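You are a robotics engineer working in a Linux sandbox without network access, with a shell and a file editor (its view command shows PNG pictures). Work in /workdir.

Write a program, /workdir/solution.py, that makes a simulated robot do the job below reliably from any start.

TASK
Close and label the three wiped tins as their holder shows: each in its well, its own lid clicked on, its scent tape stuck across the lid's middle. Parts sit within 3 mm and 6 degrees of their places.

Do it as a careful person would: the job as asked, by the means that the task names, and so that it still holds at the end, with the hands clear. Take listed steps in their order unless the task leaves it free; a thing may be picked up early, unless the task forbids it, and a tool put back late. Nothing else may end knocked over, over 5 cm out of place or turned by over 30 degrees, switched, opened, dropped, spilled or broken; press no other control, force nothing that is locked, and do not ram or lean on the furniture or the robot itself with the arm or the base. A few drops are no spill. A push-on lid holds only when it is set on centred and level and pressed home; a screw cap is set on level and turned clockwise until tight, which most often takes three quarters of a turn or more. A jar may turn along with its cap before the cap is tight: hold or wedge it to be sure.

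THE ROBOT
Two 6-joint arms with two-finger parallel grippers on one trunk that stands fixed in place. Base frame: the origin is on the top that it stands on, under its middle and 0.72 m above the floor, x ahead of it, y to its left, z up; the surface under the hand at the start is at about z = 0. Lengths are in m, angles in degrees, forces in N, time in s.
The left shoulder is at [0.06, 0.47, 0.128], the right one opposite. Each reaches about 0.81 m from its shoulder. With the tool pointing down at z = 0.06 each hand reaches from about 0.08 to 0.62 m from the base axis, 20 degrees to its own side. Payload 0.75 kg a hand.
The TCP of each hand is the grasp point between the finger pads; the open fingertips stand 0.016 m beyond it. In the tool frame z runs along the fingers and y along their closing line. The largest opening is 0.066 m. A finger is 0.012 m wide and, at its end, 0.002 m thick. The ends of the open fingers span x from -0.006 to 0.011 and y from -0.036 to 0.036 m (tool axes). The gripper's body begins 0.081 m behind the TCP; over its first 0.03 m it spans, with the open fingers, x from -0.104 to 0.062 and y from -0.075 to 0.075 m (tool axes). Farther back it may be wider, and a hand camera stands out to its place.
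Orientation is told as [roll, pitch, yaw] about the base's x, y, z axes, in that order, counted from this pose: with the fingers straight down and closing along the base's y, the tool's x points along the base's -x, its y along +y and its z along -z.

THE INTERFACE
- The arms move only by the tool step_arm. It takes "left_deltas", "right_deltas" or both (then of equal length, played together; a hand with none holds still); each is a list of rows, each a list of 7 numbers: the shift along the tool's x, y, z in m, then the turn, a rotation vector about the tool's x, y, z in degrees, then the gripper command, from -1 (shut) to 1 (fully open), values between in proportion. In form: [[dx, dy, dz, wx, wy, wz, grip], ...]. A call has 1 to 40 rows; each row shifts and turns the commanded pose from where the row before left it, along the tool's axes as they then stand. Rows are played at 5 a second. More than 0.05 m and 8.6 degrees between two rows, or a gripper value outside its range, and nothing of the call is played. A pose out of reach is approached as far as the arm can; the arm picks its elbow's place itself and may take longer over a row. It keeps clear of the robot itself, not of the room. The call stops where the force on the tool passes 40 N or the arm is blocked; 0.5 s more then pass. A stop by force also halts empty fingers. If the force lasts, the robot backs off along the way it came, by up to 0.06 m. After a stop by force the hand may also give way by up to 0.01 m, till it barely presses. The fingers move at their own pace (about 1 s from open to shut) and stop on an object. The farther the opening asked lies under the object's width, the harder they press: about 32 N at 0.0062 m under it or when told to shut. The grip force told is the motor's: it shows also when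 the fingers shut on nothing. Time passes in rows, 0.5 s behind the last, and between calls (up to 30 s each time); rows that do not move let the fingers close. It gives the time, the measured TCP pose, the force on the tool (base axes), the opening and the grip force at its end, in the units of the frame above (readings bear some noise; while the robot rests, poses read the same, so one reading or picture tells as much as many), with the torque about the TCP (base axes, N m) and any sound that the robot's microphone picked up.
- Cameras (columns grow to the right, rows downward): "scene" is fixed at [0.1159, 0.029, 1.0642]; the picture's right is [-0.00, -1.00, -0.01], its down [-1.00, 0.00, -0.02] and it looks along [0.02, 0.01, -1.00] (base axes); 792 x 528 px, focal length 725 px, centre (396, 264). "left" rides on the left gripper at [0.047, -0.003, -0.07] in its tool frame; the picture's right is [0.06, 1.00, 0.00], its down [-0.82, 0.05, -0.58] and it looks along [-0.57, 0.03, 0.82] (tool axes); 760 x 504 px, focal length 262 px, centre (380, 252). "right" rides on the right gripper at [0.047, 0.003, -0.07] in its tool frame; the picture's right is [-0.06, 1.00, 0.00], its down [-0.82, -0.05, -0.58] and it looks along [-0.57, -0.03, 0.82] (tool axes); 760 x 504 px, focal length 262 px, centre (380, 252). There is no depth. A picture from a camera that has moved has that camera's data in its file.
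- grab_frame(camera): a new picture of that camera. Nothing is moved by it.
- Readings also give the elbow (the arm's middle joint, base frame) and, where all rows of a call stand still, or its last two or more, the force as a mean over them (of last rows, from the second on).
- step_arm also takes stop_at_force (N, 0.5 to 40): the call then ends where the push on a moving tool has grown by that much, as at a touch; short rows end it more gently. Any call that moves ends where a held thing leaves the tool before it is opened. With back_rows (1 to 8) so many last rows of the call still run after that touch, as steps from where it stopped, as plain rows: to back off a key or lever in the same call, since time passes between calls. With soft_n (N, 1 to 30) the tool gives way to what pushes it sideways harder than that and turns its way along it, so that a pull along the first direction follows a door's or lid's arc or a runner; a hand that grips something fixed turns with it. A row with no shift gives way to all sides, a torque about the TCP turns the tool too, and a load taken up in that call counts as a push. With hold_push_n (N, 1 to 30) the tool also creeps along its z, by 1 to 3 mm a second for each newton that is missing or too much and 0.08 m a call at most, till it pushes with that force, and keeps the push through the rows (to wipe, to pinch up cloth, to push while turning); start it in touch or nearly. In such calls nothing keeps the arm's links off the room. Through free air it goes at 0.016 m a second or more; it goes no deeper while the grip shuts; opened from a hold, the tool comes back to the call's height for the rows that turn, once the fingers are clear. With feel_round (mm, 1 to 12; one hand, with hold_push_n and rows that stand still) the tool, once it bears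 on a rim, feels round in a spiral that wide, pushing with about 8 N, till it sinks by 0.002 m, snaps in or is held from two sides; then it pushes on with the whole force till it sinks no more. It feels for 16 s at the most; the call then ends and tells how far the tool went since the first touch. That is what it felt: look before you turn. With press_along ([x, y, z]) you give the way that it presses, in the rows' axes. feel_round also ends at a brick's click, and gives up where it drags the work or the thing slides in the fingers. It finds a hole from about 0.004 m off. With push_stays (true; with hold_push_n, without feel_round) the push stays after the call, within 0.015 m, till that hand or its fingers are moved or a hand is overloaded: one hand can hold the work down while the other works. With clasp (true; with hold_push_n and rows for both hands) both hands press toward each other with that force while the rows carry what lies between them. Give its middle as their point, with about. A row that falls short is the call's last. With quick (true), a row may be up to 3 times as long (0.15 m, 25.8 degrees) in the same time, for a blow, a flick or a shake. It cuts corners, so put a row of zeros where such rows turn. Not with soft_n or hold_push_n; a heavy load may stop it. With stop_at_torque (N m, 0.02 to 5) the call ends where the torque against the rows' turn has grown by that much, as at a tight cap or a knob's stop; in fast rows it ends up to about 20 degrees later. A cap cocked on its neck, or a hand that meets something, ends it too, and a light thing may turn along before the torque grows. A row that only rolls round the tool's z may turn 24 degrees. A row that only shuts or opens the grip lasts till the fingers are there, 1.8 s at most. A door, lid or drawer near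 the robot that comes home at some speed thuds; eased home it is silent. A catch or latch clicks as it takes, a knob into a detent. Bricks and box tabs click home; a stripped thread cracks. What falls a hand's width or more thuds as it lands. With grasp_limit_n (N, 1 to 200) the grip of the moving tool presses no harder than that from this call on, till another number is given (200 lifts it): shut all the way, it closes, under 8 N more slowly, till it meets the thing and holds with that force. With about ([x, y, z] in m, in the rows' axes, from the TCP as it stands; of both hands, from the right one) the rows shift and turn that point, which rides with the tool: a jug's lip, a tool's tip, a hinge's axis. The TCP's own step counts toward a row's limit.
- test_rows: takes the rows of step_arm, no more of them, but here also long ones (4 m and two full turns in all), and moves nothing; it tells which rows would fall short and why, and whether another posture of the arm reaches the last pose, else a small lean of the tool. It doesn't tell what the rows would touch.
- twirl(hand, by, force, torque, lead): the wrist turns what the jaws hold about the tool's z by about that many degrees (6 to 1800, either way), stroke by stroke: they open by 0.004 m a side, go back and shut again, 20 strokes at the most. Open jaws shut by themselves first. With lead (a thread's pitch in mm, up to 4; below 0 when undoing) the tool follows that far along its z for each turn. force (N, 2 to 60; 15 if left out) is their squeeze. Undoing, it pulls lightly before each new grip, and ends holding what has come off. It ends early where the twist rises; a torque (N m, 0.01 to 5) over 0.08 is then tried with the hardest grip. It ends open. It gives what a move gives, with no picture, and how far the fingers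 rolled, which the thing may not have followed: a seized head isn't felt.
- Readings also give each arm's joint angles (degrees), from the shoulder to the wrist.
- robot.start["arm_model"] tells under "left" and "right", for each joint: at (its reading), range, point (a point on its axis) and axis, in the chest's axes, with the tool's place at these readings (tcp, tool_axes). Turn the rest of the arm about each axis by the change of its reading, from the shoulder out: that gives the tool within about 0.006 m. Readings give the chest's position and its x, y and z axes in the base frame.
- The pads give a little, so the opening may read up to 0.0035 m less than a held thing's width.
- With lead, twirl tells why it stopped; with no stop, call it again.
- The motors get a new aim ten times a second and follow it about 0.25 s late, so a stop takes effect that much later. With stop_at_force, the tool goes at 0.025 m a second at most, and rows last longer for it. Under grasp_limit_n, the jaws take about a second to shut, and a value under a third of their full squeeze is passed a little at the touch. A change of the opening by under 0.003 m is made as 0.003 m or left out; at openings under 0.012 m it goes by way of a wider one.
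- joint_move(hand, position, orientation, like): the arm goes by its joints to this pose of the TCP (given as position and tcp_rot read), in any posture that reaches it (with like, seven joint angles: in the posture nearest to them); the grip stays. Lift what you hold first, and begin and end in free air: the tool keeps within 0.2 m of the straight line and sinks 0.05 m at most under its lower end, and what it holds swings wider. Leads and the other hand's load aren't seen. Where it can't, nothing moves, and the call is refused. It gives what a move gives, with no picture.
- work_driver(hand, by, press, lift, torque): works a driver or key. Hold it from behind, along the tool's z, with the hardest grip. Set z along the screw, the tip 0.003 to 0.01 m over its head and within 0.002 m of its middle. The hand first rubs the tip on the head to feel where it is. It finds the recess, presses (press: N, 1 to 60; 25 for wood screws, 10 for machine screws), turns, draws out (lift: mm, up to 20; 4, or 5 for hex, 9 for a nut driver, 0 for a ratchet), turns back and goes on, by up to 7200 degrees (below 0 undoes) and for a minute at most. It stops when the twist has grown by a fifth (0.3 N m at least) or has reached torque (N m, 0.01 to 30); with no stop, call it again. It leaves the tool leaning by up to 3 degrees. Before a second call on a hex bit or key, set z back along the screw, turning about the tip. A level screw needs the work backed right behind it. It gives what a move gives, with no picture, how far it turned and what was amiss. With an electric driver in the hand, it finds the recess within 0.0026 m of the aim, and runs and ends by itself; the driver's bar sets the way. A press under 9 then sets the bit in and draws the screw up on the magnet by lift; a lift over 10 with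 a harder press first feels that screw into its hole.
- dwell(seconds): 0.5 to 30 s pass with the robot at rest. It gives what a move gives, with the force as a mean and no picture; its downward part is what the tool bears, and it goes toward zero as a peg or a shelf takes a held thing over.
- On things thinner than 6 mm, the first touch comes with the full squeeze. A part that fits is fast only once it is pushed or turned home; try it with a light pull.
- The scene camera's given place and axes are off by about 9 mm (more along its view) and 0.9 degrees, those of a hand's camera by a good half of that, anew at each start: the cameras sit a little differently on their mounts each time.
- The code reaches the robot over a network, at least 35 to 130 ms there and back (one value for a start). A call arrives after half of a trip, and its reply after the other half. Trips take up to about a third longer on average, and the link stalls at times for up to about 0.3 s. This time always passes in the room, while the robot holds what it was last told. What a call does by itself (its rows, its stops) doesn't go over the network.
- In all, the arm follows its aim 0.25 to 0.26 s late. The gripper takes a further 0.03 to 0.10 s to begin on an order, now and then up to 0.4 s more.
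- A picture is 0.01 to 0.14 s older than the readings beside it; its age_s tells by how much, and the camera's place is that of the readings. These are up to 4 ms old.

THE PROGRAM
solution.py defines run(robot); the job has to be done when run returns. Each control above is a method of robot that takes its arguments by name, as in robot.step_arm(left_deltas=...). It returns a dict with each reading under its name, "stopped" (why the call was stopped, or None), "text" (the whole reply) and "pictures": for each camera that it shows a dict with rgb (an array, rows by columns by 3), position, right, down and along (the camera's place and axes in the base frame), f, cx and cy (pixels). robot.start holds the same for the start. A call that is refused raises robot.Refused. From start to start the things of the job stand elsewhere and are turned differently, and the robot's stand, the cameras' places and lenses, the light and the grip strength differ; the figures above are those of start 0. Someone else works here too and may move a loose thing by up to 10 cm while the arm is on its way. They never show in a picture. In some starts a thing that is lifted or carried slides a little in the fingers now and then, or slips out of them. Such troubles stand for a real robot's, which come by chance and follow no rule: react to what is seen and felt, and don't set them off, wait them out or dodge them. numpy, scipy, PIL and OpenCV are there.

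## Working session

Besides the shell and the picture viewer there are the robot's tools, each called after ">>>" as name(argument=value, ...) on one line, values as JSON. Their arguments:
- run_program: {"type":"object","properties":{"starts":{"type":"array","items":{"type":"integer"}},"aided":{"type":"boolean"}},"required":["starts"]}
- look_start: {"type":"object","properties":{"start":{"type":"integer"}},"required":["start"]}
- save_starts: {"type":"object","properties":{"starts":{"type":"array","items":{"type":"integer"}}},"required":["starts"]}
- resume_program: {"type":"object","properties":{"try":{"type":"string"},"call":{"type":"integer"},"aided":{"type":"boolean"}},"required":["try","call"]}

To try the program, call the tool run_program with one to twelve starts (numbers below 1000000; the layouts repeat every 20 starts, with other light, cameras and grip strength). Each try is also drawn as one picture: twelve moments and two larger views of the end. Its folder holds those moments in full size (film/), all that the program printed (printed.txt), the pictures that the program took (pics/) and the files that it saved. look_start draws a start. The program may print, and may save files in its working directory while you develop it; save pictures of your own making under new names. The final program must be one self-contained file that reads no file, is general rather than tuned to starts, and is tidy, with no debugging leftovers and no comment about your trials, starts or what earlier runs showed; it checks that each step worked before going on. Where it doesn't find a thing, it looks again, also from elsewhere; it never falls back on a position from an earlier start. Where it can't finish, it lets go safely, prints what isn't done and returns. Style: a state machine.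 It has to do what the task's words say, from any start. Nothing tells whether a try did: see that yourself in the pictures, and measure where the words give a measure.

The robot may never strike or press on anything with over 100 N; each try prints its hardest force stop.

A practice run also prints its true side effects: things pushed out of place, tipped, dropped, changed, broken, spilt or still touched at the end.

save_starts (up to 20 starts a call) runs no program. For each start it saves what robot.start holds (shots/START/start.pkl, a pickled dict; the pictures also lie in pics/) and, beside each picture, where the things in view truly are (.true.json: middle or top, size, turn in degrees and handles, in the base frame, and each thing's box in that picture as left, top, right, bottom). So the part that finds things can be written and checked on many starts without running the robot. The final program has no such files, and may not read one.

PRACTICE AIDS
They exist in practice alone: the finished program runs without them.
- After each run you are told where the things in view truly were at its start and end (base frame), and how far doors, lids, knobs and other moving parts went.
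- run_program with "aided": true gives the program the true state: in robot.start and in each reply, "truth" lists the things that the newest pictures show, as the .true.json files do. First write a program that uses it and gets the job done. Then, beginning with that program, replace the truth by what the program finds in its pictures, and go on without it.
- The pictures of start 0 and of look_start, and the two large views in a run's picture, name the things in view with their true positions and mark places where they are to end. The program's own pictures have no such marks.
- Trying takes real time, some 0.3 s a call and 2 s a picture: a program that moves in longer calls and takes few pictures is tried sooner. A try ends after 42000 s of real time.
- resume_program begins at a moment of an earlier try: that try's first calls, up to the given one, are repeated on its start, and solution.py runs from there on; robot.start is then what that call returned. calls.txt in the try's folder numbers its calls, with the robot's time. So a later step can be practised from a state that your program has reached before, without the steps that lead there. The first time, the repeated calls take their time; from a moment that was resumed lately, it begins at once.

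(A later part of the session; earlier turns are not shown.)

```bash
cd /workdir && ls && wc -l src/*.py dev/dbg.py && cat src/p1_geom.py src/p2_vision.py
```

```text
__pycache__
dev
pics
runs
shots
solution.py
src
start0
tmp
  138 src/p1_geom.py
  370 src/p2_vision.py
  216 src/p3_arm.py
  246 src/p4_scene.py
  400 src/p5_job.py
   84 dev/dbg.py
 1454 total
"""Close and label three tins as their holder shows.

The left hand seats each tin and clicks its lid on, the right hand brings the tape, and the left hand rubs it down.
The arms' readings are some millimetres and degrees off, so every fine move is made from a hand camera's picture:
edge models of the things are fitted to it, and a Kalman filter learns the arms' errors along with the things' places.
"""
import collections
import itertools

import cv2
import numpy as np
from scipy.spatial.transform import Rotation

UP = np.array([0.0, 0.0, 1.0])
DOWNWARD = np.diag([-1.0, 1.0, -1.0])      # tool axes with the fingers straight down
TIP = np.array([0.0032, 0.0, 0.016])       # middle of the fingertips, from the TCP
OPEN = 0.066

HOLDER_TOP, HOLDER_HALF = 0.022, (0.125, 0.05)
WELL_X, WELL_Y, WELL_RADIUS, WELL_FLOOR = (-0.08, 0.0, 0.08), 0.0127, 0.0293, 0.010
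LEGEND_X, LEGEND_Y = 0.1228, (-0.0477, -0.0233)
DOT_X, DOT_Y = -0.0277, -0.0355            # a legend's colour dot, from its well's x
TRAY_FLOOR = 0.004
TIN_TOP, LID_TOP = 0.048, 0.050            # of a tin in its well, open and closed
NECK_RADIUS = 0.0275
BLOCK_TOP = 0.0703
TAPE_LENGTH, TAPE_WIDTH = 0.048, 0.018


class Trouble(Exception):
    """A step didn't work; the message says how."""


# ---------------------------------------------------------------- geometry

def turn(vector):
    return Rotation.from_rotvec(vector).as_matrix()


def about(axis, degrees):
    return Rotation.from_euler(axis, degrees, degrees=True).as_matrix()


def rotvec(matrix):
    return Rotation.from_matrix(matrix).as_rotvec()


def skew(v):
    return np.array([[0, -v[2], v[1]], [v[2], 0, -v[0]], [-v[1], v[0], 0]])


def norm(v):
    return float(np.linalg.norm(v))


def orthonormal(columns):
    u, _, vt = np.linalg.svd(np.array(columns, float).T)
    return u @ vt


class Pose:
    """A position and axes. A twist is a shift and a rotation vector about the position, both in the outer frame."""

    def __init__(self, p=(0, 0, 0), R=np.eye(3)):
        self.p, self.R = np.array(p, float), np.array(R, float)

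    def __matmul__(self, other):
        return Pose(self.p + self.R @ other.p, self.R @ other.R)

    def __call__(self, points):
        return np.asarray(points, float) @ self.R.T + self.p

    def inverse(self):
        return Pose(-self.R.T @ self.p, self.R.T)

    def shifted(self, shift):
        return Pose(self.p + shift, self.R)

    def twisted(self, twist):
        return Pose(self.p + twist[:3], turn(twist[3:]) @ self.R)

    def twist_to(self, other):
        return np.r_[other.p - self.p, rotvec(other.R @ self.R.T)]

    @property
    def yaw(self):
        return float(np.degrees(np.arctan2(self.R[1, 0], self.R[0, 0])))

    @property
    def tilt(self):
        return float(np.degrees(np.arccos(np.clip(self.R[2, 2], -1, 1))))


def flat(x, y, z, yaw=0.0):
    return Pose((x, y, z), about("z", yaw))


def hand_at(tips, axes):
    """The TCP's pose that puts the fingertips there."""
    return Pose(tips, axes) @ Pose(-TIP)


def downward(yaw=0.0, pitch=0.0, roll=0.0):
    return about("xyz", [roll, pitch, yaw]) @ DOWNWARD


class Chain:
    """An arm's kinematics, from its six joints to the TCP."""

    def __init__(self, model, chest):
        self.used = [i for i, axis in enumerate(model["axis"]) if np.any(axis)]
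        axes = np.array(model["axis"])[self.used]
        self.axes = axes / np.linalg.norm(axes, axis=1, keepdims=True)
        self.points = np.array(model["point"])[self.used] + chest
        self.rest = np.radians(model["at"])[self.used]
        self.limits = np.radians(model["range"])[self.used].T
        self.tool = Pose(np.array(model["tcp"]) + chest, orthonormal(model["tool_axes"]))

    def forward(self, q):
        """The TCP's pose, its Jacobian, and the joints' places."""
        link, axes, points = Pose(), [], []
        for axis, point, R in zip(self.axes, self.points, turn(self.axes * (q - self.rest)[:, None])):
            axes.append(link.R @ axis)
            points.append(link(point))
            link = link @ Pose(point - R @ point, R)
        tcp, axes, points = link @ self.tool, np.array(axes), np.array(points)
        return tcp, np.vstack([np.cross(axes, tcp.p - points).T, axes.T]), points

    def inverse(self, goal, q):
        """The joints nearest to q for that pose of the TCP, and the error left."""
        for _ in range(40):
            tcp, J, _ = self.forward(q)
            error = tcp.twist_to(goal)
            if norm(error) < 1e-6:
                break
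            step = np.linalg.solve(J.T @ J + 1e-5 * np.eye(6), J.T @ error)
            q = q + step / max(1.0, np.abs(step).max() / 0.3)
        return q, norm(error)
# ---------------------------------------------------------------- edge models

class Edges:
    """Points on a thing's edges with their tangents; sign is +1 where the left side is the brighter, 0 if unknown."""

    def __init__(self, points, tangents, sign=0):
        self.points, self.tangents = points, tangents
        self.sign = np.zeros(len(points)) + sign

    def __add__(self, other):
        return Edges(np.vstack([self.points, other.points]), np.vstack([self.tangents, other.tangents]),
                     np.r_[self.sign, other.sign])

    def __getitem__(self, keep):
        return Edges(self.points[keep], self.tangents[keep], self.sign[keep])

    def placed(self, pose):
        return Edges(pose(self.points), self.tangents @ pose.R.T, self.sign)

    def find(self, view, pose, reach):
        """For each point the best step in the picture across it: pixel, normal, whether found, whether in view."""
        pixels, along, normal = view.outline(self.placed(pose))
        offsets = np.arange(-reach - 1, reach + 1.01, 0.5)
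        slope = view.slopes(pixels[:, None] + normal[:, None] * offsets[None, :, None], along)
        strength = np.linalg.norm(slope, axis=2) * (self.sign[:, None] * slope.sum(2) >= 0)
        offset, score = best_peak(strength, offsets[1:-1], reach)
        visible = view.sees(pose(self.points))
        return pixels + normal * offset[:, None], normal, visible & (score > 0.12), visible


class Ring(Edges):
    """A narrow round band that is full of edges and has smooth ground on both sides: a tin's rim, a lid's groove."""

    def __init__(self, inner, outer):
        middle = circle((inner + outer) / 2, 90)
        super().__init__(middle.points, middle.tangents)
        self.radius, self.half = (inner + outer) / 2, (outer - inner) / 2

    def find(self, view, pose, reach):
        _, along, normal = view.outline(self.placed(pose))
        pixel = view.pixel_size(pose.p)
        half = round(2 * self.half / pixel + 2.5)
        kernel = np.r_[np.full(6, -0.6 / 6), np.full(2 * half + 1, 1 / (2 * half + 1)), np.full(4, -0.4 / 4), 0, 0]
        steps = np.arange(-round(2 * reach) - half - 7, round(2 * reach) + half + 8) / 2
        across = view.project(pose(self.points[:, None] * (1 + steps * pixel / self.radius)[None, :, None]))
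        power = np.square(view.slopes(across, along)).sum(2)
        busy = power / (power + max(6 * np.median(power[:, :6]), 0.01))
        response = cv2.filter2D(busy, -1, kernel[None].astype(np.float32))[:, half + 6:-half - 6]
        offset, score = best_peak(response, steps[half + 7:-half - 7], 1.5 * reach)
        visible = view.sees(pose(self.points))
        target = view.project(pose(self.points * (1 + offset * pixel / self.radius)[:, None]))
        return target, normal, visible & (score > 0.15), visible


def best_peak(strength, offsets, reach):
    """For each row the place of its best peak, with a liking for those near the middle, and its height."""
    peaks = (strength[:, 1:-1] >= strength[:, :-2]) & (strength[:, 1:-1] > strength[:, 2:])
    score = peaks * strength[:, 1:-1] * np.exp(-0.5 * (offsets[1:-1] / reach) ** 2)
    best, each = score.argmax(1) + 1, np.arange(len(strength))
    before, top, after = (strength[each, best + k] for k in (-1, 0, 1))
    return offsets[best] + 0.25 * (before - after) / np.minimum(before - 2 * top + after, -1e-6), score.max(1)


def line(a, b, count, sign=0):
    a, b = np.array(a, float), np.array(b, float)
    share = (np.arange(count)[:, None] + 0.5) / count
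    return Edges(a + (b - a) * share, np.tile((b - a) / norm(b - a), (count, 1)), sign)


def circle(radius, count, centre=(0, 0, 0)):
    angle = np.arange(count) * 2 * np.pi / count
    cos, sin = np.cos(angle), np.sin(angle)
    return Edges(np.c_[cos, sin, 0 * cos] * radius + centre, np.c_[-sin, cos, 0 * cos])


def rectangle(x0, x1, y0, y1, along, across, sign):
    return (line((x0, y0, 0), (x1, y0, 0), along, sign) + line((x1, y0, 0), (x1, y1, 0), across, sign)
            + line((x1, y1, 0), (x0, y1, 0), along, sign) + line((x0, y1, 0), (x0, y0, 0), across, sign))


def holder_edges():
    x, y = HOLDER_HALF
    edges = rectangle(-LEGEND_X, LEGEND_X, *LEGEND_Y, 60, 14, 1) + line((x, y, 0), (-x, y, 0), 60)
    edges += line((x, -0.02, 0), (x, y, 0), 24) + line((-x, y, 0), (-x, -0.02, 0), 24)
    for well in WELL_X:
        edges += circle(WELL_RADIUS, 56, (well, WELL_Y, 0))
    return edges


def finger_corners(side, width):
    """A finger's two tip corners in the tool frame, and the ways its outer and inner edges run back from them."""
    y = side * (width / 2 + 0.0001)
    return (np.array([0.0084, y, 0.016]), np.array([-0.002, y, 0.016]),
            np.array([0.178, side * 0.517, -1]), np.array([-0.353, side * 0.097, -1]))


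def finger_edges(side, width):
    a, b, outer, inner = finger_corners(side, width)
    return (line(a + outer * 0.028, a + outer * 0.002, 30, -side) + line(a + (b - a) * 0.12, b + (a - b) * 0.12, 14, -side)
            + line(b + inner * 0.002, b + inner * 0.045, 30, -side))


HOLDER_EDGES = holder_edges()
TAPE_EDGES = rectangle(-TAPE_LENGTH / 2, TAPE_LENGTH / 2, -TAPE_WIDTH / 2, TAPE_WIDTH / 2, 32, 16, 1)

Part = collections.namedtuple("Part", "ring radius height grip_depth")
PARTS = {"tin": Part(Ring(0.0264, 0.0272), 0.028, 0.038, 0.021), "lid": Part(Ring(0.0229, 0.025), 0.029, 0.012, 0.009)}


# ---------------------------------------------------------------- pictures

class Fit:
    """A fitted pose, the information matrix of its twist, and how many of the edge points in view agree with it."""

    def __init__(self, pose, information, agreeing, visible):
        self.pose, self.information, self.agreeing, self.visible = pose, information, agreeing, visible
        self.quality = agreeing / max(visible, 1)


def sample(image, pixels, interpolation=cv2.INTER_LINEAR):
    pixels = np.clip(pixels, -99, 9999).astype(np.float32)
    return cv2.remap(image, pixels[..., 0], pixels[..., 1], interpolation)


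class View:
    """A picture, its camera's pose, and a mask of the pixels that are free of the robot and of things in front."""

    def __init__(self, picture):
        self.rgb = np.ascontiguousarray(picture["rgb"], np.uint8)
        self.image = cv2.GaussianBlur(np.sqrt(self.rgb.astype(np.float32) + 4), (0, 0), 0.7)
        self.camera = Pose(picture["position"], orthonormal([picture[k] for k in ("right", "down", "along")]))
        self.focal, self.centre = picture["f"], np.array([picture["cx"], picture["cy"]]) - 0.5
        self.free = np.pad(np.ones(np.subtract(self.rgb.shape[:2], 8), np.uint8), 4)

    def project(self, points):
        local = (np.asarray(points) - self.camera.p) @ self.camera.R
        return local[..., :2] / np.maximum(local[..., 2:], 1e-3) * self.focal + self.centre

    def pixel_size(self, point):
        return float((point - self.camera.p) @ self.camera.R[:, 2]) / self.focal

    def hide(self, points, margin=3):
        hull = cv2.convexHull(np.clip(self.project(points), -9999, 9999).astype(np.int32))
        cv2.fillConvexPoly(self.free, hull, 0)
        cv2.polylines(self.free, [hull], True, 0, 2 * margin + 1)

    def sees(self, points):
        return sample(self.free, self.project(points)[None], cv2.INTER_NEAREST)[0] > 0

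    def plan(self, pose, half_x, half_y, step):
        """The picture as it falls on the pose's xy plane (columns along x, rows along y), and where that is valid."""
        x, y = (np.arange(-round(half / step), round(half / step) + 1) * step for half in (half_x, half_y))
        pixels = self.project(pose(np.stack(np.broadcast_arrays(x[None], y[:, None], 0.0), -1)))
        magnified = self.focal * step / norm(pose.p - self.camera.p)
        rgb = cv2.GaussianBlur(self.rgb, (0, 0), 0.4 * magnified) if magnified > 1.5 else self.rgb
        return sample(rgb, pixels).astype(np.float32), sample(self.free, pixels, cv2.INTER_NEAREST)

    def outline(self, edges):
        """The edge points' pixels, with the directions along the edge and to its left."""
        pixels = self.project(edges.points)
        along = self.project(edges.points + edges.tangents * 1e-4) - pixels
        along /= np.linalg.norm(along, axis=1, keepdims=True) + 1e-12
        return pixels, along, np.c_[along[:, 1], -along[:, 0]]

    def slopes(self, across, along):
        """The picture's slope on lines of pixels that cross an edge, half a pixel apart."""
        profile = sum(sample(self.image, across + k * along[:, None], cv2.INTER_CUBIC) for k in (-1, 0, 1)) / 3
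        return profile[:, 2:] - profile[:, :-2]

    def fit(self, edges, pose, sigma, reaches, prior=None):
        """Move the pose until the edges lie on the picture's; sigma is how far each twist part may leave the prior."""
        prior, stiffness = prior or pose, np.diag(1 / np.square(sigma))
        for reach in reaches:
            target, normal, found, visible = edges.find(self, pose, reach)
            if found.sum() < 12:
                return Fit(pose, np.zeros((6, 6)), 0, visible.sum())
            target, normal, local_points = target[found], normal[found], edges.points[found]
            for round_ in range(4):
                points = pose(local_points)
                error = ((self.project(points) - target) * normal).sum(1)
                local = (points - self.camera.p) @ self.camera.R
                gradient = np.c_[normal, -(normal * local[:, :2]).sum(1) / local[:, 2]] * self.focal / local[:, 2:]
                gradient = gradient @ self.camera.R.T
                J = np.c_[gradient, np.cross(points - pose.p, gradient)]
                scale = max(reach / (2 + 1.5 * round_), 0.5)
                weight = 1 / (scale ** 2 + error ** 2) / 8      # neighbouring points err alike
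                information = J.T @ (J * weight[:, None])
                pull = J.T @ (weight * error) + stiffness @ prior.twist_to(pose)
                pose = pose.twisted(-np.linalg.solve(information + stiffness, pull))
        return Fit(pose, information, float(np.exp(-(error / 0.8) ** 2).sum()), visible.sum())


def spread(shift, height, tilt, yaw):
    return np.array([shift, shift, height, np.radians(tilt), np.radians(tilt), np.radians(yaw)])


def correlate(image, valid, template):
    """Normalised correlation of a template with the valid part of an image, for each place of the template's middle."""
    def total(a, b):
        return cv2.filter2D(a, -1, b, borderType=cv2.BORDER_CONSTANT)

    valid, ones = valid.astype(np.float32), np.ones(template.shape[:2], np.float32)
    count = np.maximum(total(valid, ones), 1)
    product = image_power = template_power = 0
    for a, b in zip(cv2.split(image), cv2.split(template)):
        a = (a - a.mean()) * valid
        sum_a, sum_b = total(a, ones), total(valid, b)
        product += total(a, b) - sum_a * sum_b / count
        image_power += total(a * a, ones) - sum_a ** 2 / count
        template_power += total(valid, b * b) - sum_b ** 2 / count
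    return product / np.sqrt(np.maximum(image_power, 1e-2) * np.maximum(template_power, 1e-2)) * (count / ones.size) ** 0.3


def peaks_of(score, count, apart):
    """The best local maxima of a score map: value, and column and row from the map's middle."""
    rows, columns = np.nonzero(score >= cv2.dilate(score, np.ones((2 * apart + 1, 2 * apart + 1))))
    order = np.argsort(-score[rows, columns])[:count]
    middle = (np.array(score.shape[::-1]) - 1) / 2
    return [(float(score[rows[i], columns[i]]), np.array([columns[i], rows[i]]) - middle) for i in order]


def shade_and_warmth(rgb):
    """Two channels that tell the things apart under any light: log brightness, and red against blue."""
    log = np.log(rgb + 12)
    return np.dstack([log.mean(2), log[..., 0] - log[..., 2]]).astype(np.float32)


def paint(half_x, half_y, step, ground, patches):
    """A plan view in shade and warmth: a ground, and patches given as a test on x and y with their colour."""
    x, y = np.meshgrid(*(np.arange(-round(half / step), round(half / step) + 1) * step for half in (half_x, half_y)))
    rgb = np.zeros(x.shape + (3,), np.float32) + ground
    for inside, colour in patches:
        rgb[inside(x, y)] = colour
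    return shade_and_warmth(rgb)


WOOD, DARK_WOOD, PAPER, WRITING, LINER = (175, 120, 70), (95, 65, 50), (195, 185, 180), (150, 142, 138), (105, 108, 108)


def legend_template(step):
    """The holder's paper strip, which stays in view when tins stand in the wells."""
    return paint(HOLDER_HALF[0] + 0.012, 0.023, step, WOOD, [
        (lambda x, y: (abs(x) < HOLDER_HALF[0]) & (y + DOT_Y > -HOLDER_HALF[1]), DARK_WOOD),
        (lambda x, y: (abs(x) < LEGEND_X) & (abs(y) < LEGEND_Y[1] - DOT_Y), PAPER)])


def tape_template(step):
    """A tape that sticks out over the block's edge."""
    return paint(0.034, 0.019, step, WOOD, [
        (lambda x, y: x > -0.003, LINER),
        (lambda x, y: (abs(x) < TAPE_LENGTH / 2) & (abs(y) < TAPE_WIDTH / 2), PAPER),
        (lambda x, y: (abs(x) < 0.015) & (abs(y) < 0.005), WRITING)])


def search_plan(view, template, guess, reach, yaws, step, count=1):
    """Poses near the guess at which the template best matches the picture's plan view, best first, with their scores."""
    template = cv2.GaussianBlur(template, (0, 0), 1.0)
    half_y, half_x = np.array(template.shape[:2]) * step / 2
    found = []
    for yaw in yaws:
        frame = guess @ flat(0, 0, 0, yaw)
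        rgb, valid = view.plan(frame, half_x + reach, half_y + reach, step)
        score = correlate(cv2.GaussianBlur(shade_and_warmth(rgb), (0, 0), 1.0), cv2.erode(valid, np.ones((3, 3))), template)
        rows, columns = np.array(template.shape[:2]) // 2
        for value, place in peaks_of(score[rows:-rows, columns:-columns], count, 4):
            found.append((value, frame @ Pose((*place * step, 0))))
    return best_apart(found, count, 0.02)


def best_apart(found, count, apart):
    """The best of these scores and poses, without those that lie near a better one."""
    kept = []
    for score, pose in sorted(found, key=lambda item: -item[0]):
        if len(kept) < count and all(norm((pose.p - other.p)[:2]) > apart for _, other in kept):
            kept.append((score, pose))
    return kept


def calibrate_mount(pictures, tcp, width):
    """The hand camera's true pose in the tool frame, from the open fingers' outline; None if they aren't made out.

    The brightest value of each pixel over several pictures sets the black fingers off from any ground.
    """
    view = View(dict(pictures[-1], rgb=np.max([picture["rgb"] for picture in pictures], 0)))
    view.camera = tcp.inverse() @ view.camera
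    edges = finger_edges(-1, width) + finger_edges(1, width)
    level = cv2.GaussianBlur(np.log(view.rgb.max(2).astype(np.float32) + 15), (0, 0), 1.5)
    shifts = np.stack(np.meshgrid(*[np.arange(-48, 49, 2)] * 2), -1).reshape(-1, 1, 2)
    guesses = []
    for depth in np.arange(-0.016, 0.0161, 0.002):
        pixels, _, normal = view.outline(edges.placed(Pose(-depth * view.camera.R[:, 2])))
        step = 3 * normal * edges.sign[:, None]
        contrast = sample(level, pixels + step + shifts) - sample(level, pixels - step + shifts)
        score = np.minimum(contrast, 0.7).sum(1)
        across = shifts[score.argmax(), 0] * (0.085 + depth) / view.focal
        guesses.append((score.max(), Pose(view.camera.R @ np.r_[across, -depth])))
    fits = [view.fit(edges, guess, spread(0.01, 0.01, 0.4, 0.4), (6, 4, 3, 2), Pose())
            for _, guess in sorted(guesses, key=lambda item: -item[0])[:4]]
    best = max(fits, key=lambda fit: fit.agreeing)
    return best.pose.inverse() @ view.camera if best.quality > 0.8 else None


def finger_body(side, width):
    """Points whose hull holds a finger, as far as its own camera sees it."""
    a, b, outer, inner = finger_corners(side, width)
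    thick = np.array([0, side * 0.002, 0])
    return np.array([a, b, a + thick, b + thick, a + outer * 0.06, b + inner * 0.095, b + inner * 0.095 + thick * 30])


def ring_scores(view, frame, ring, half, step):
    """For each place in the frame's plane, how well the picture's edges run round it as this ring's would."""
    border = round(0.032 / step)
    rgb, valid = view.plan(frame, half + border * step, half + border * step, step)
    valid = cv2.erode(valid, np.ones((3, 3))).astype(np.float32)
    smooth = cv2.GaussianBlur(np.sqrt(rgb + 4), (0, 0), 0.7)
    gx, gy = cv2.Sobel(smooth, -1, 1, 0) / 8, cv2.Sobel(smooth, -1, 0, 1) / 8
    weight = valid / ((gx * gx + gy * gy).sum(2) + 0.02)
    x, y = np.meshgrid(*[np.arange(-border, border + 1) * step] * 2)
    radius, angle = np.hypot(x, y), np.arctan2(y, x)
    band = np.exp(-0.5 * (np.maximum(abs(radius - ring.radius) - ring.half, 0) / (0.7 * step)) ** 2)

    def total(image, kernel):
        return cv2.filter2D(image, -1, (kernel / band.sum()).astype(np.float32))[border:-border, border:-border]

    score = total((gx * gx - gy * gy).sum(2) * weight, band * np.cos(2 * angle))
    score += total((2 * gx * gy).sum(2) * weight, band * np.sin(2 * angle))
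    return score / np.sqrt(np.maximum(total(valid, band), 0.3))


def fit_ring(view, ring, guess):
    """Fit a ring that is level, or else one that is tilted if that agrees clearly better."""
    level = view.fit(ring, guess, spread(0.003, 0.002, 0.7, 1), (4, 3, 2))
    tilted = view.fit(ring, level.pose, spread(0.003, 0.002, 10, 1), (4, 4, 3, 2), guess)
    return tilted if tilted.quality > level.quality + 0.1 else level


def cylinder(top, part):
    """Points round a tin or lid whose top has this pose."""
    rim = circle(part.radius, 24).points
    return top(np.vstack([rim, rim - UP * part.height]))


def colour_at(views, pose, half):
    """The median shade and warmth of a square, over the views that see it."""
    plans = [view.plan(pose, half, half, half / 8) for view in views]
    seen = np.vstack([shade_and_warmth(rgb)[valid > 0] for rgb, valid in plans])
    return np.median(seen, 0) if len(seen) else np.full(2, 9.0)


def word_at(view, pose, half_x, half_y):
    """The writing on a patch of paper, brought to a standard size and strength, and its log width over height."""
    grey = view.plan(pose, half_x, half_y, 0.0003)[0].mean(2)
    ink = np.maximum(0.8 - grey / np.percentile(grey, 80), 1e-6)
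    moments = cv2.moments(ink)
    middle = np.array([moments["m10"], moments["m01"]]) / moments["m00"]
    size = np.sqrt(np.array([moments["mu20"], moments["mu02"]]) / moments["m00"])
    grid = np.stack(np.meshgrid(np.linspace(-2, 2, 96), np.linspace(-2, 2, 32)), -1)
    ink = cv2.GaussianBlur(sample(ink, middle + grid * size), (0, 0), 2.0)
    return (ink - ink.mean()) / norm(ink - ink.mean()), np.log(size[0] / size[1])


def word_likeness(a, b):
    return float((a[0] * b[0]).sum()) - (a[1] - b[1]) ** 2


def degraded(fit, camera, shift, along, tilt):
    """A fit's information, allowing for errors of the model: a shift, a share of the distance, and a tilt in degrees."""
    ray = np.r_[fit.pose.p - camera.p, 0, 0, 0] * along
    noise = np.diag(np.square(spread(shift, shift, tilt, 0.3 * tilt))) + np.outer(ray, ray)
    return np.linalg.solve(np.eye(6) + fit.information @ noise, fit.information)
```

```bash
cd /workdir && cat src/p3_arm.py src/p4_scene.py
```

```text
# ---------------------------------------------------------------- what is believed

class Belief:
    """An extended Kalman filter over each arm's errors and each thing's place (x, y, z, yaw in degrees).

    An arm's errors are six joint offsets, a shift of its base, and a twist of its tool.
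    """
    ARM_SIGMA = np.r_[np.radians([1.5, 0.4, 0.4, 3, 3, 3]), 0.01, 0.01, 0.002, [0.0007] * 3, np.radians([0.25] * 3)]
    ARM_DRIFT = np.r_[np.radians([0.03] * 6), [0.0001] * 3, [0.00002] * 3, np.radians([0.01] * 3)]

    def __init__(self):
        self.mean, self.covariance, self.index = np.zeros(0), np.zeros((0, 0)), {}

    def __getitem__(self, name):
        return self.mean[self.index[name]]

    def set(self, name, mean, sigma):
        if name not in self.index:
            self.index[name] = np.arange(len(mean)) + len(self.mean)
            self.mean, self.covariance = np.pad(self.mean, (0, len(mean))), np.pad(self.covariance, (0, len(mean)))
        own = self.index[name]
        self.mean[own] = mean
        self.covariance[own, :] = self.covariance[:, own] = 0
        self.covariance[own, own] = np.square(sigma)

    def put(self, name, pose, shift, height, yaw=10.0):
        self.set(name, [*pose.p, pose.yaw], [shift, shift, height, yaw])

    def loosen(self, name, sigma):
        self.covariance[self.index[name], self.index[name]] += np.square(sigma)

    def pose(self, name):
        return flat(*self[name])

    def update(self, view, name, seen, information):
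        """Take in that a hand's view shows the thing at that pose, unless that is too surprising."""
        arm, own = view.arm, np.r_[self.index[view.arm.side], self.index[name]]

        def miss(state):
            camera = arm.true_pose(view.q, state[:-4]) @ arm.mount
            return (view.camera @ camera.inverse() @ flat(*state[-4:])).twist_to(seen)

        mean = self.mean
        for _ in range(3):
            error = miss(mean[own])
            H = np.array([error - miss(mean[own] + step) for step in 1e-6 * np.eye(len(own))]).T / 1e-6
            error = error + H @ (mean - self.mean)[own]
            cross = self.covariance[:, own] @ H.T
            weight = np.linalg.solve(np.eye(6) + information @ H @ cross[own], information)
            mean = self.mean + cross @ weight @ error
        self.surprise = float(np.sqrt(max(error @ weight @ error, 0)))
        if self.surprise > 6:
            return False
        covariance = self.covariance - cross @ weight @ cross.T
        self.mean, self.covariance = mean, (covariance + covariance.T) / 2
        view.camera = arm.true_pose(view.q, self[arm.side]) @ arm.mount
        return True


# ---------------------------------------------------------------- an arm

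class Arm:
    """Moves a hand to true poses. It plans in the joints, and leads each joint by what its friction and load hold back."""

    def __init__(self, robot, side, belief):
        self.robot, self.side, self.belief = robot, side, belief
        self.chain = Chain(robot.start["arm_model"][side], np.array(robot.start["chest position"]))
        belief.set(side, np.zeros(len(Belief.ARM_SIGMA)), Belief.ARM_SIGMA)
        self.other, self.mount, self.opening, self.snapped = None, None, OPEN, False
        self.take(robot.start)
        self.aim, self.anchored = self.q + self.lead(self.q, 0), False

    def take(self, reply):
        """Keep the readings of a reply."""
        self.reply = reply
        self.read = Pose(reply[self.side + "_position"], about("xyz", reply[self.side + "_tcp_rot"]) @ DOWNWARD)
        self.q = self.chain.inverse(self.read, np.radians(reply[self.side + "_joint angles"])[self.chain.used])[0]
        self.width = reply[self.side + "_width"]
        self.snapped |= "snap" in reply["text"]

    def true_pose(self, q, errors):
        return self.chain.forward(q + errors[:6])[0].shifted(errors[6:9]) @ Pose().twisted(errors[9:])

    @property
    def pose(self):
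        return self.true_pose(self.q, self.belief[self.side])

    def facing(self, point):
        """A level frame at the point, with its x away from the shoulder.

        Moves in its xz plane are the truest: they leave the arm's turning joints at rest.
        """
        x, y, _ = point - self.chain.points[0]
        return flat(*point, np.degrees(np.arctan2(y, x)))

    def joints_for(self, goal, near):
        """The joint readings at which the TCP truly has that pose; None if it is out of reach."""
        errors = self.belief[self.side]
        q, miss = self.chain.inverse((goal @ Pose().twisted(errors[9:]).inverse()).shifted(-errors[6:9]), near + errors[:6])
        q = q - errors[:6]
        margin = np.radians([2, 2, 8, 2, 2, 2])
        return q if miss < 1e-4 and np.all((q > self.chain.limits[0] + margin) & (q < self.chain.limits[1] - margin)) else None

    def lead(self, q, way):
        """How far a command must lie beyond the joints; way is +1 or -1 for those that move, 0 for those that rest."""
        tcp, J, points = self.chain.forward(q)
        lever = np.cross(J[3:, 1], points[4] - points[1] + 0.3 * (tcp.p - points[4]))[2]
        sag = np.radians([0, 0.17 + 3.2 * lever, -0.38, 0, -0.05, 0])
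        friction = np.radians([0.17, 0.07 + 2.22 * abs(lever), 0.36, 0.15, 0.2, 0.19])
        return sag + friction * way

    def rows_to(self, aims):
        """The rows of step_arm that take the command through these joints."""
        rows, here = [], self.chain.forward(self.aim)[0]
        for aim in aims:
            there = self.chain.forward(aim)[0]
            twist = here.twist_to(there)
            count = int(max(norm(twist[:3]) / 0.049, np.degrees(norm(twist[3:])) / 8.4)) + 1
            for _ in range(count):
                local = np.r_[twist[:3] @ here.R, np.degrees(twist[3:] @ here.R)] / count
                rows.append([*map(float, local), 2 * self.opening / OPEN - 1])
                here = here.twisted(twist / count)
        return rows

    def play(self, aims):
        """Send the command through these joints; tell whether it got through."""
        rows = self.rows_to(aims)
        for first in range(0, len(rows), 40):
            reply = self.robot.step_arm(**{self.side + "_deltas": rows[first:first + 40]})
            for arm in (self, self.other):
                arm.take(reply)
                if reply["stopped"]:      # the robot then commands both hands to where they are
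                    arm.aim, arm.anchored = arm.q, False
            if reply["stopped"]:
                return False
        self.aim = aims[-1]
        return True

    def path(self, goals, pace):
        """The joints along straight lines through the goals, pace metres apart."""
        joints, here = [self.q], self.pose
        for goal in goals:
            twist = here.twist_to(goal)
            count = int(max(norm(twist[:3]), 0.3 * norm(twist[3:])) / pace) + 1
            for step in range(1, count + 1):
                joints.append(self.joints_for(here.twisted(twist * step / count), joints[-1]))
                if joints[-1] is None:
                    raise Trouble(f"the {self.side} hand can't reach {np.round(goal.p, 3)}")
            here = goal
        return joints[1:]

    def awkwardness(self, goals):
        """How near a path comes to the trunk, to the wrist's singularity and to full stretch; infinite if out of reach."""
        try:
            joints = self.path(goals, 0.06)
        except Trouble:
            return np.inf
        worst = 0
        for q in joints:
            tcp, _, points = self.chain.forward(q)
            links = [points[3] + share * (points[4] - points[3]) for share in (0, 0.5, 1)]
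            body = tcp([(x, 0, z) for x, z in ((0, -0.15), (0, -0.1), (-0.07, -0.11), (0.03, -0.1))])
            trunk = min(norm(point[:2]) for point in [*links, *body])
            wrist, elbow = np.degrees(abs(q[4])), np.degrees(q[2])
            worst = max(worst, 200 * max(0.115 - trunk, 0) + 0.2 * max(22 - wrist, 0) + 0.05 * max(30 - elbow, 0))
        return worst

    def move(self, *goals, pace=0.03, extra=0.0):
        """Go along straight lines through the goals, pace metres a row."""
        aims, at, way = [], self.q, np.zeros(6)
        for q in self.path(goals, pace):
            moving = abs(q - at) > np.radians(0.06)
            way, at = np.where(moving, np.sign(q - at), way), np.where(moving, q, at)
            aims.append(q + self.lead(q, way) + extra)
        if not self.play(aims + aims[-1:]):
            raise Trouble(f"the {self.side} hand was stopped: {self.reply['stopped']}")
        return np.where((q - self.q) * way > 0, q - self.q, 0)

    def settle(self, goal, within=0.0006):
        """Correct the hand's place until it is within so many metres of the goal."""
        extra = np.zeros(6)
        for _ in range(6):
            miss = self.pose.twist_to(goal)
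            if norm(miss[:3]) < within and norm(miss[3:]) < 20 * within:
                return
            short = self.move(goal, pace=0.015, extra=extra)
            extra = np.clip(np.where(short * extra > 0, extra, 0) + 0.7 * short, -0.006, 0.006)
        if norm(self.pose.p - goal.p) > within + 0.002:
            self.anchored = False
            raise Trouble(f"something keeps the {self.side} hand from {np.round(goal.p, 3)}")

    def rise(self, height):
        """Go straight up until the fingertips are that high."""
        lift = height - self.pose(TIP)[2]
        if lift > 0.003:
            self.move(self.pose.shifted(UP * min(lift, 0.015)), pace=0.008)
        if lift > 0.018:
            self.move(self.pose.shifted(UP * (lift - 0.015)))
        if not self.anchored:
            self.anchor()

    def grip(self, opening):
        self.opening = opening
        self.play([self.aim] * 4)

    def anchor(self):
        """In free air, make the command known again after the robot has changed it."""
        aim = self.q + self.lead(self.q, 0)
        goal = self.chain.forward(aim)[0]
        angles = Rotation.from_matrix(goal.R @ DOWNWARD).as_euler("xyz", degrees=True)
        try:
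            self.take(self.robot.joint_move(hand=self.side, position=goal.p.tolist(), orientation=angles.tolist(),
                                            like=self.reply[self.side + "_joint angles"]))
            self.aim, self.anchored = aim, not self.reply["stopped"]
        except self.robot.Refused:
            self.anchored = False
# ---------------------------------------------------------------- finding the things

class HandView(View):
    """A new picture of a hand's camera."""

    def __init__(self, arm):
        self.picture = arm.robot.grab_frame(camera=arm.side)["pictures"][arm.side]
        super().__init__(self.picture)
        self.arm, self.q, self.width = arm, arm.q, arm.width
        arm.belief.loosen(arm.side, Belief.ARM_DRIFT)
        if arm.mount:
            self.place()

    def place(self):
        """Put the camera where it is believed to have been, and mask the fingers."""
        tcp = self.arm.true_pose(self.q, self.arm.belief[self.arm.side])
        self.camera = tcp @ self.arm.mount
        for side in (-1, 1):
            self.hide(tcp(finger_body(side, self.width)), 4)


class Scene:
    """Finds the things and keeps the belief about them. A tin, lid or tape is named by its kind and its well's number."""

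    def __init__(self, robot, belief, left, right):
        self.robot, self.belief, self.left, self.right = robot, belief, left, right
        self.filled, self.colours, self.words, self.tape_looks = set(), {}, {}, {}

    def look_down(self, arm, spot, height, axes=DOWNWARD):
        """A view of a spot from above, with the fingertips that high; the hand leans as far as the reach calls for."""
        tips = np.array([np.clip(spot[0] + 0.02, 0.16, 0.38), spot[1], height])
        outward = (tips - arm.chain.points[1]) * (1, 1, 0)
        outward /= norm(outward)
        for lean in np.radians(np.arange(0, 50, 8)):
            goal = hand_at(tips - outward * 0.1 * np.tan(lean), turn(np.cross(outward, UP) * lean) @ axes)
            if arm.awkwardness([goal]) < 0.2:
                break
        arm.move(goal)
        return HandView(arm)

    def overhead(self):
        return View(self.robot.grab_frame(camera="scene")["pictures"]["scene"])

    def well(self, number, height):
        return Pose(self.belief.pose("holder")((WELL_X[number], WELL_Y, height - HOLDER_TOP)))

    def take_in(self, view, name, fit, shift, share, tilt):
        """Update the belief by a fit; a thing that isn't where it was believed to be is taken to have been moved."""
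        information = degraded(fit, view.camera, shift, share, tilt)
        if self.belief.update(view, name, fit.pose, information):
            return True
        self.belief.loosen(name, (0.1, 0.1, 0, 40))
        return self.belief.update(view, name, fit.pose, information)

    # the holder

    def fit_holder(self, view, pose, sigma, reaches):
        """Fit those of the holder's edges that the tins in its wells don't hide."""
        points, camera = HOLDER_EDGES.points, pose.inverse()(view.camera.p)
        clear = np.ones(len(points), bool)
        for number, height in itertools.product(self.filled, (0, 0.01, 0.02, 0.03)):
            crossing = points + (camera - points) * height / camera[2]
            clear &= np.hypot(crossing[:, 0] - WELL_X[number], crossing[:, 1] - WELL_Y) > 0.032
        return view.fit(HOLDER_EDGES[clear], pose, sigma, reaches)

    def search_holder(self, view, guess, reach, yaws, step, unsure):
        """The best fit of the holder within reach of the guess, or None."""
        to_legend, fits = Pose((0, DOT_Y, 0)), []
        for _, legend in search_plan(view, legend_template(step), guess @ to_legend, reach, yaws, step, 3):
            pose = legend @ to_legend.inverse()
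            pixels = max(4, 3 * step / view.pixel_size(pose.p))
            sigma = spread(0.03, 0.03, 5, 8) if unsure else spread(0.01, 0.001, 0.5, 4)
            for scale in (0.93, 1, 1.07) if unsure else (1,):
                start = Pose(view.camera.p + (pose.p - view.camera.p) * scale, pose.R)
                fits.append(self.fit_holder(view, start, sigma, (pixels, 0.7 * pixels, 4, 3, 2)))
        return max((fit for fit in fits if fit.quality > 0.6 and fit.visible > 100), key=lambda fit: fit.agreeing, default=None)

    def find_holder(self):
        fit = self.search_holder(self.overhead(), flat(0.27, 0.05, HOLDER_TOP), 0.3, range(0, 360, 4), 0.004, True)
        if fit:
            ray = fit.pose.p - self.robot.start["pictures"]["scene"]["position"]
            place = fit.pose.p + ray * (HOLDER_TOP - fit.pose.p[2]) / ray[2]
            self.belief.put("holder", flat(*place, fit.pose.yaw), 0.025, 0.0001, 3)
        return fit is not None

    def see_holder(self, view, reach, unsure=False):
        """Measure the holder in a hand's view, searching that far round; unsure says that the camera's pose is rough."""
        believed = self.belief.pose("holder")
        sigma = spread(0.005, 0.005, 2, 2) if unsure else spread(0.005, 0.001, 0.5, 2)
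        fits = [self.fit_holder(view, believed, sigma, reaches) for reaches in ((4, 3, 2), (14, 9, 6, 4, 3, 2))]
        fit = max(fits, key=lambda fit: fit.agreeing)
        if fit.quality < 0.8:
            turns = round(100 * reach) * 4
            other = self.search_holder(view, believed, reach, range(-turns, turns + 1, 4), 0.003, unsure)
            fit = other if other and other.quality > fit.quality else fit
        return fit.quality > 0.6 and fit.visible > 40 and self.take_in(view, "holder", fit, 0.00015, 0.002, 0.2)

    def calibrate(self, arm):
        """Find the hand camera's place on the hand, and the arm's errors, from several views of the holder."""
        side, views, seen = 1 if arm is self.left else -1, [], 0
        stands = [((0.01, 0.04), (0, 8, 0)), ((-0.02, 0.06), (-60, 0, -15)), ((-0.04, 0.02), (0, -15, -10))]
        for height in (0.17, 0.2, 0.15):
            for (x, y), (yaw, pitch, roll) in stands:
                spot = self.belief.pose("holder").p + (x, side * y, 0)
                views.append(self.look_down(arm, spot, height, downward(side * yaw, pitch, side * roll)))
            arm.mount = arm.mount or calibrate_mount([view.picture for view in views], arm.read, arm.width)
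            while arm.mount and views:
                view = views.pop(0)
                view.place()
                seen += self.see_holder(view, 0.06, unsure=True)
            if seen >= 3:
                return
        raise Trouble(f"the {arm.side} camera doesn't make out its fingers and the holder")

    def read_legend(self):
        """Note the colour and the word that the holder shows for each well."""
        for number, x in enumerate(WELL_X):
            for yaw in (0, -45, 45):
                view = self.look_down(self.left, self.belief.pose("holder")((x, DOT_Y, 0)), 0.1, downward(yaw))
                if self.see_holder(view, 0.12):
                    dot, word = (self.belief.pose("holder") @ Pose((x + along, DOT_Y, 0)) for along in (DOT_X, 0.0125))
                    if view.plan(word, 0.04, 0.01, 0.002)[1].all():
                        self.colours["dot", number] = colour_at([view], dot, 0.005)
                        self.words[number] = word_at(view, word, 0.0285, 0.0105)
                        break
            else:
                raise Trouble("the holder's legend can't be read")

    # tins and lids

    def scan(self, centre):
        """Three views of the region round a point."""
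        spots = [np.add(centre[:2], shift) for shift in ((-0.03, 0.09), (0.01, 0), (-0.03, -0.09))]
        return [self.look_down(self.left, spot, 0.17) for spot in spots]

    def rounds_in(self, views, kind, centre, floors):
        """Score, pose and colour of the tins or lids that two of the views agree on."""
        found, part = [], PARTS[kind]
        for floor in floors:
            frame = flat(*centre[:2], floor + part.height)
            agreed = np.sort([ring_scores(view, frame, part.ring, 0.22, 0.001) for view in views], 0)[-2]
            for pose in (frame @ Pose((*place * 0.001, 0)) for score, place in peaks_of(agreed, 14, 10) if score > 0.35):
                fits = [view.fit(part.ring, pose, spread(0.002, 0.001, 0.7, 1), (3, 2, 2)) for view in views]
                found.append((sorted(fit.agreeing / max(fit.visible, 45) for fit in fits)[-2], pose))
        return [(score, pose, colour_at(views, pose, 0.014)) for score, pose in best_apart(found, 6, 0.03) if score > 0.4]

    def find_tins_and_lids(self):
        """Find three tins and three lids that stand together, and match their colours with the legend's."""
        dots = np.array([self.colours["dot", number] for number in range(3)])

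        def merit(three):
            scores, poses, colours = zip(*three)
            places, off = np.array([pose.p for pose in poses]), np.array(colours) - dots
            return sum(scores) - 2 * norm(places - places.mean(0)) - 0.5 * norm(off - off.mean(0))

        for centre in ((0.28, 0.39), (0.24, 0.3), (0.3, 0.5), (0.3, 0.15)):
            views = self.scan(centre)
            for kind in PARTS:
                found = self.rounds_in(views, kind, centre, (TRAY_FLOOR, 0))
                three = max(itertools.permutations(found, 3), key=merit, default=None)
                if three and merit(three) > 1 and (kind, 0) not in self.colours:
                    for number, (_, pose, colour) in enumerate(three):
                        self.belief.put((kind, number), pose, 0.003, 0.001)
                        self.colours[kind, number] = colour
            if all((kind, 0) in self.colours for kind in PARTS):
                return
        raise Trouble("three tins and three lids of the legend's colours aren't to be found")

    def find_again(self, name):
        """Search for a tin or lid that was moved or fell."""
        kind, last = name[0], self.belief.pose(name).p
        others = [self.belief.pose((kind, number)).p for number in range(3) if number != name[1]]
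        floors = (0, TRAY_FLOOR, WELL_FLOOR, 0.016, HOLDER_TOP, 0.028, 0.034, 0.04, 0.046)
        for centre in (last, (0.28, 0.39), self.belief.pose("holder").p, (0.2, 0.25)):
            found = [(score - 4 * max(norm((pose.p - last)[:2]) - 0.12, 0) - 0.1 * norm(colour - self.colours[name]), pose)
                     for score, pose, colour in self.rounds_in(self.scan(centre), kind, centre, floors)
                     if all(norm((pose.p - other)[:2]) > 0.02 for other in others)]
            for score, pose in best_apart(found, 1, 0):
                if score > 0.45:
                    return self.belief.put(name, pose, 0.003, 0.002)
        raise Trouble(f"the {kind} isn't to be found")

    def see_round(self, view, name, reach):
        """Measure a tin or lid within reach of its believed place; the fit, or None if it isn't there."""
        ring, believed = PARTS[name[0]].ring, Pose(self.belief.pose(name).p)
        score, place = peaks_of(ring_scores(view, believed, ring, reach, 0.0007), 1, 3)[0]
        fit = fit_ring(view, ring, believed.shifted((*place * 0.0007, 0)))
        return fit if score > 0.35 and fit.quality > 0.55 and self.take_in(view, name, fit, 0.0002, 0.01, 30) else None

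    def see_in_well(self, view, name, height, unsure=0.0005):
        """Measure a tin or lid that should be at that height in its well; the fit, or None if it isn't there."""
        self.belief.put(name, self.well(name[1], height), 0.003, unsure)
        return self.see_round(view, name, 0.008)

    def see_held(self, view, kind, held):
        """The pose in the hand of the tin or lid that was last seen to have this one; None if it is gone."""
        ring, camera, view.camera = PARTS[kind].ring, view.camera, view.arm.mount
        starts = [held.shifted(UP * slide) for slide in (-0.003, 0, 0.003, 0.006)]
        starts = [start @ Pose((*peaks_of(ring_scores(view, start, ring, 0.012, 0.0007), 1, 3)[0][1] * 0.0007, 0)) for start in starts]
        sigma = np.r_[0.004, 0.001, 0.002, np.radians([1, 4, 1])]
        fit = max((view.fit(ring, start, sigma, (6, 4, 3, 2), held) for start in starts), key=lambda fit: fit.agreeing)
        view.camera = camera
        return fit.pose if fit.quality > 0.35 else None

    # tapes

    def find_tapes(self, numbers):
        """Find the tapes for these wells on the block, and tell them apart by their words."""
        def tapes_in(view, spot, reach, step):
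            return search_plan(view, tape_template(step), flat(*spot[:2], BLOCK_TOP), reach, range(-60, 61, 10), step, 6)

        spots = [pose.p for _, pose in tapes_in(self.overhead(), (0.25, -0.12), 0.28, 0.0015)]
        for spot in [np.median(spots[:len(numbers)], 0)] + spots:
            view = self.look_down(self.right, spot - (0.03, 0, 0), 0.15)
            fits = [view.fit(TAPE_EDGES, pose, spread(0.004, 0.002, 1, 6), (5, 3, 2))
                    for score, pose in tapes_in(view, spot, 0.13, 0.001) if score > 0.7]
            tapes = [(fit, word_at(view, fit.pose, 0.0225, 0.0075)) for fit in fits if fit.quality > 0.6 and fit.visible > 90]
            matches = itertools.permutations(tapes, len(numbers))
            best = max(matches, default=(), key=lambda match: sum(
                word_likeness(self.words[number], word) for number, (_, word) in zip(numbers, match)))
            for number, (fit, word) in zip(numbers, best):
                self.belief.put(("tape", number), flat(*fit.pose.p[:2], BLOCK_TOP, fit.pose.yaw), 0.005, 0.0003, 3)
                self.take_in(view, ("tape", number), fit, 0.0002, 0.01, 3)
                self.words[number] = word
            if best:
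                return
        raise Trouble("the tapes aren't to be found")

    def see_tape(self, view, name, reaches):
        """Measure a tape on the block, check its word, and keep its look."""
        fit = view.fit(TAPE_EDGES, self.belief.pose(name), spread(0.006, 0.001, 0.5, 4), reaches)
        if fit.quality < 0.6 or word_likeness(self.words[name[1]], word_at(view, fit.pose, 0.0225, 0.0075)) < 0.6:
            return False
        self.tape_looks[name] = shade_and_warmth(view.plan(fit.pose @ Pose((0.004, 0, 0)), 0.019, 0.008, 0.0005)[0])
        return self.take_in(view, name, fit, 0.0002, 0.01, 3)

    def track_tape(self, view, name, guess, sigma):
        """The pose of a tape that has left the block, by its look and its free edges; None if it isn't near the guess."""
        middle = Pose((0.004, 0, 0))
        score, pose = search_plan(view, self.tape_looks[name], guess @ middle, 0.009, range(-21, 22, 3), 0.0005)[0]
        seen = TAPE_EDGES[TAPE_EDGES.points[:, 0] > -0.012]
        camera, frame = view.camera, pose @ middle.inverse()
        view.camera = frame.inverse() @ camera
        fit = view.fit(seen, Pose(), sigma, (4, 3, 2))
        view.camera = camera
        return frame @ fit.pose if score > 0.5 else None
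```

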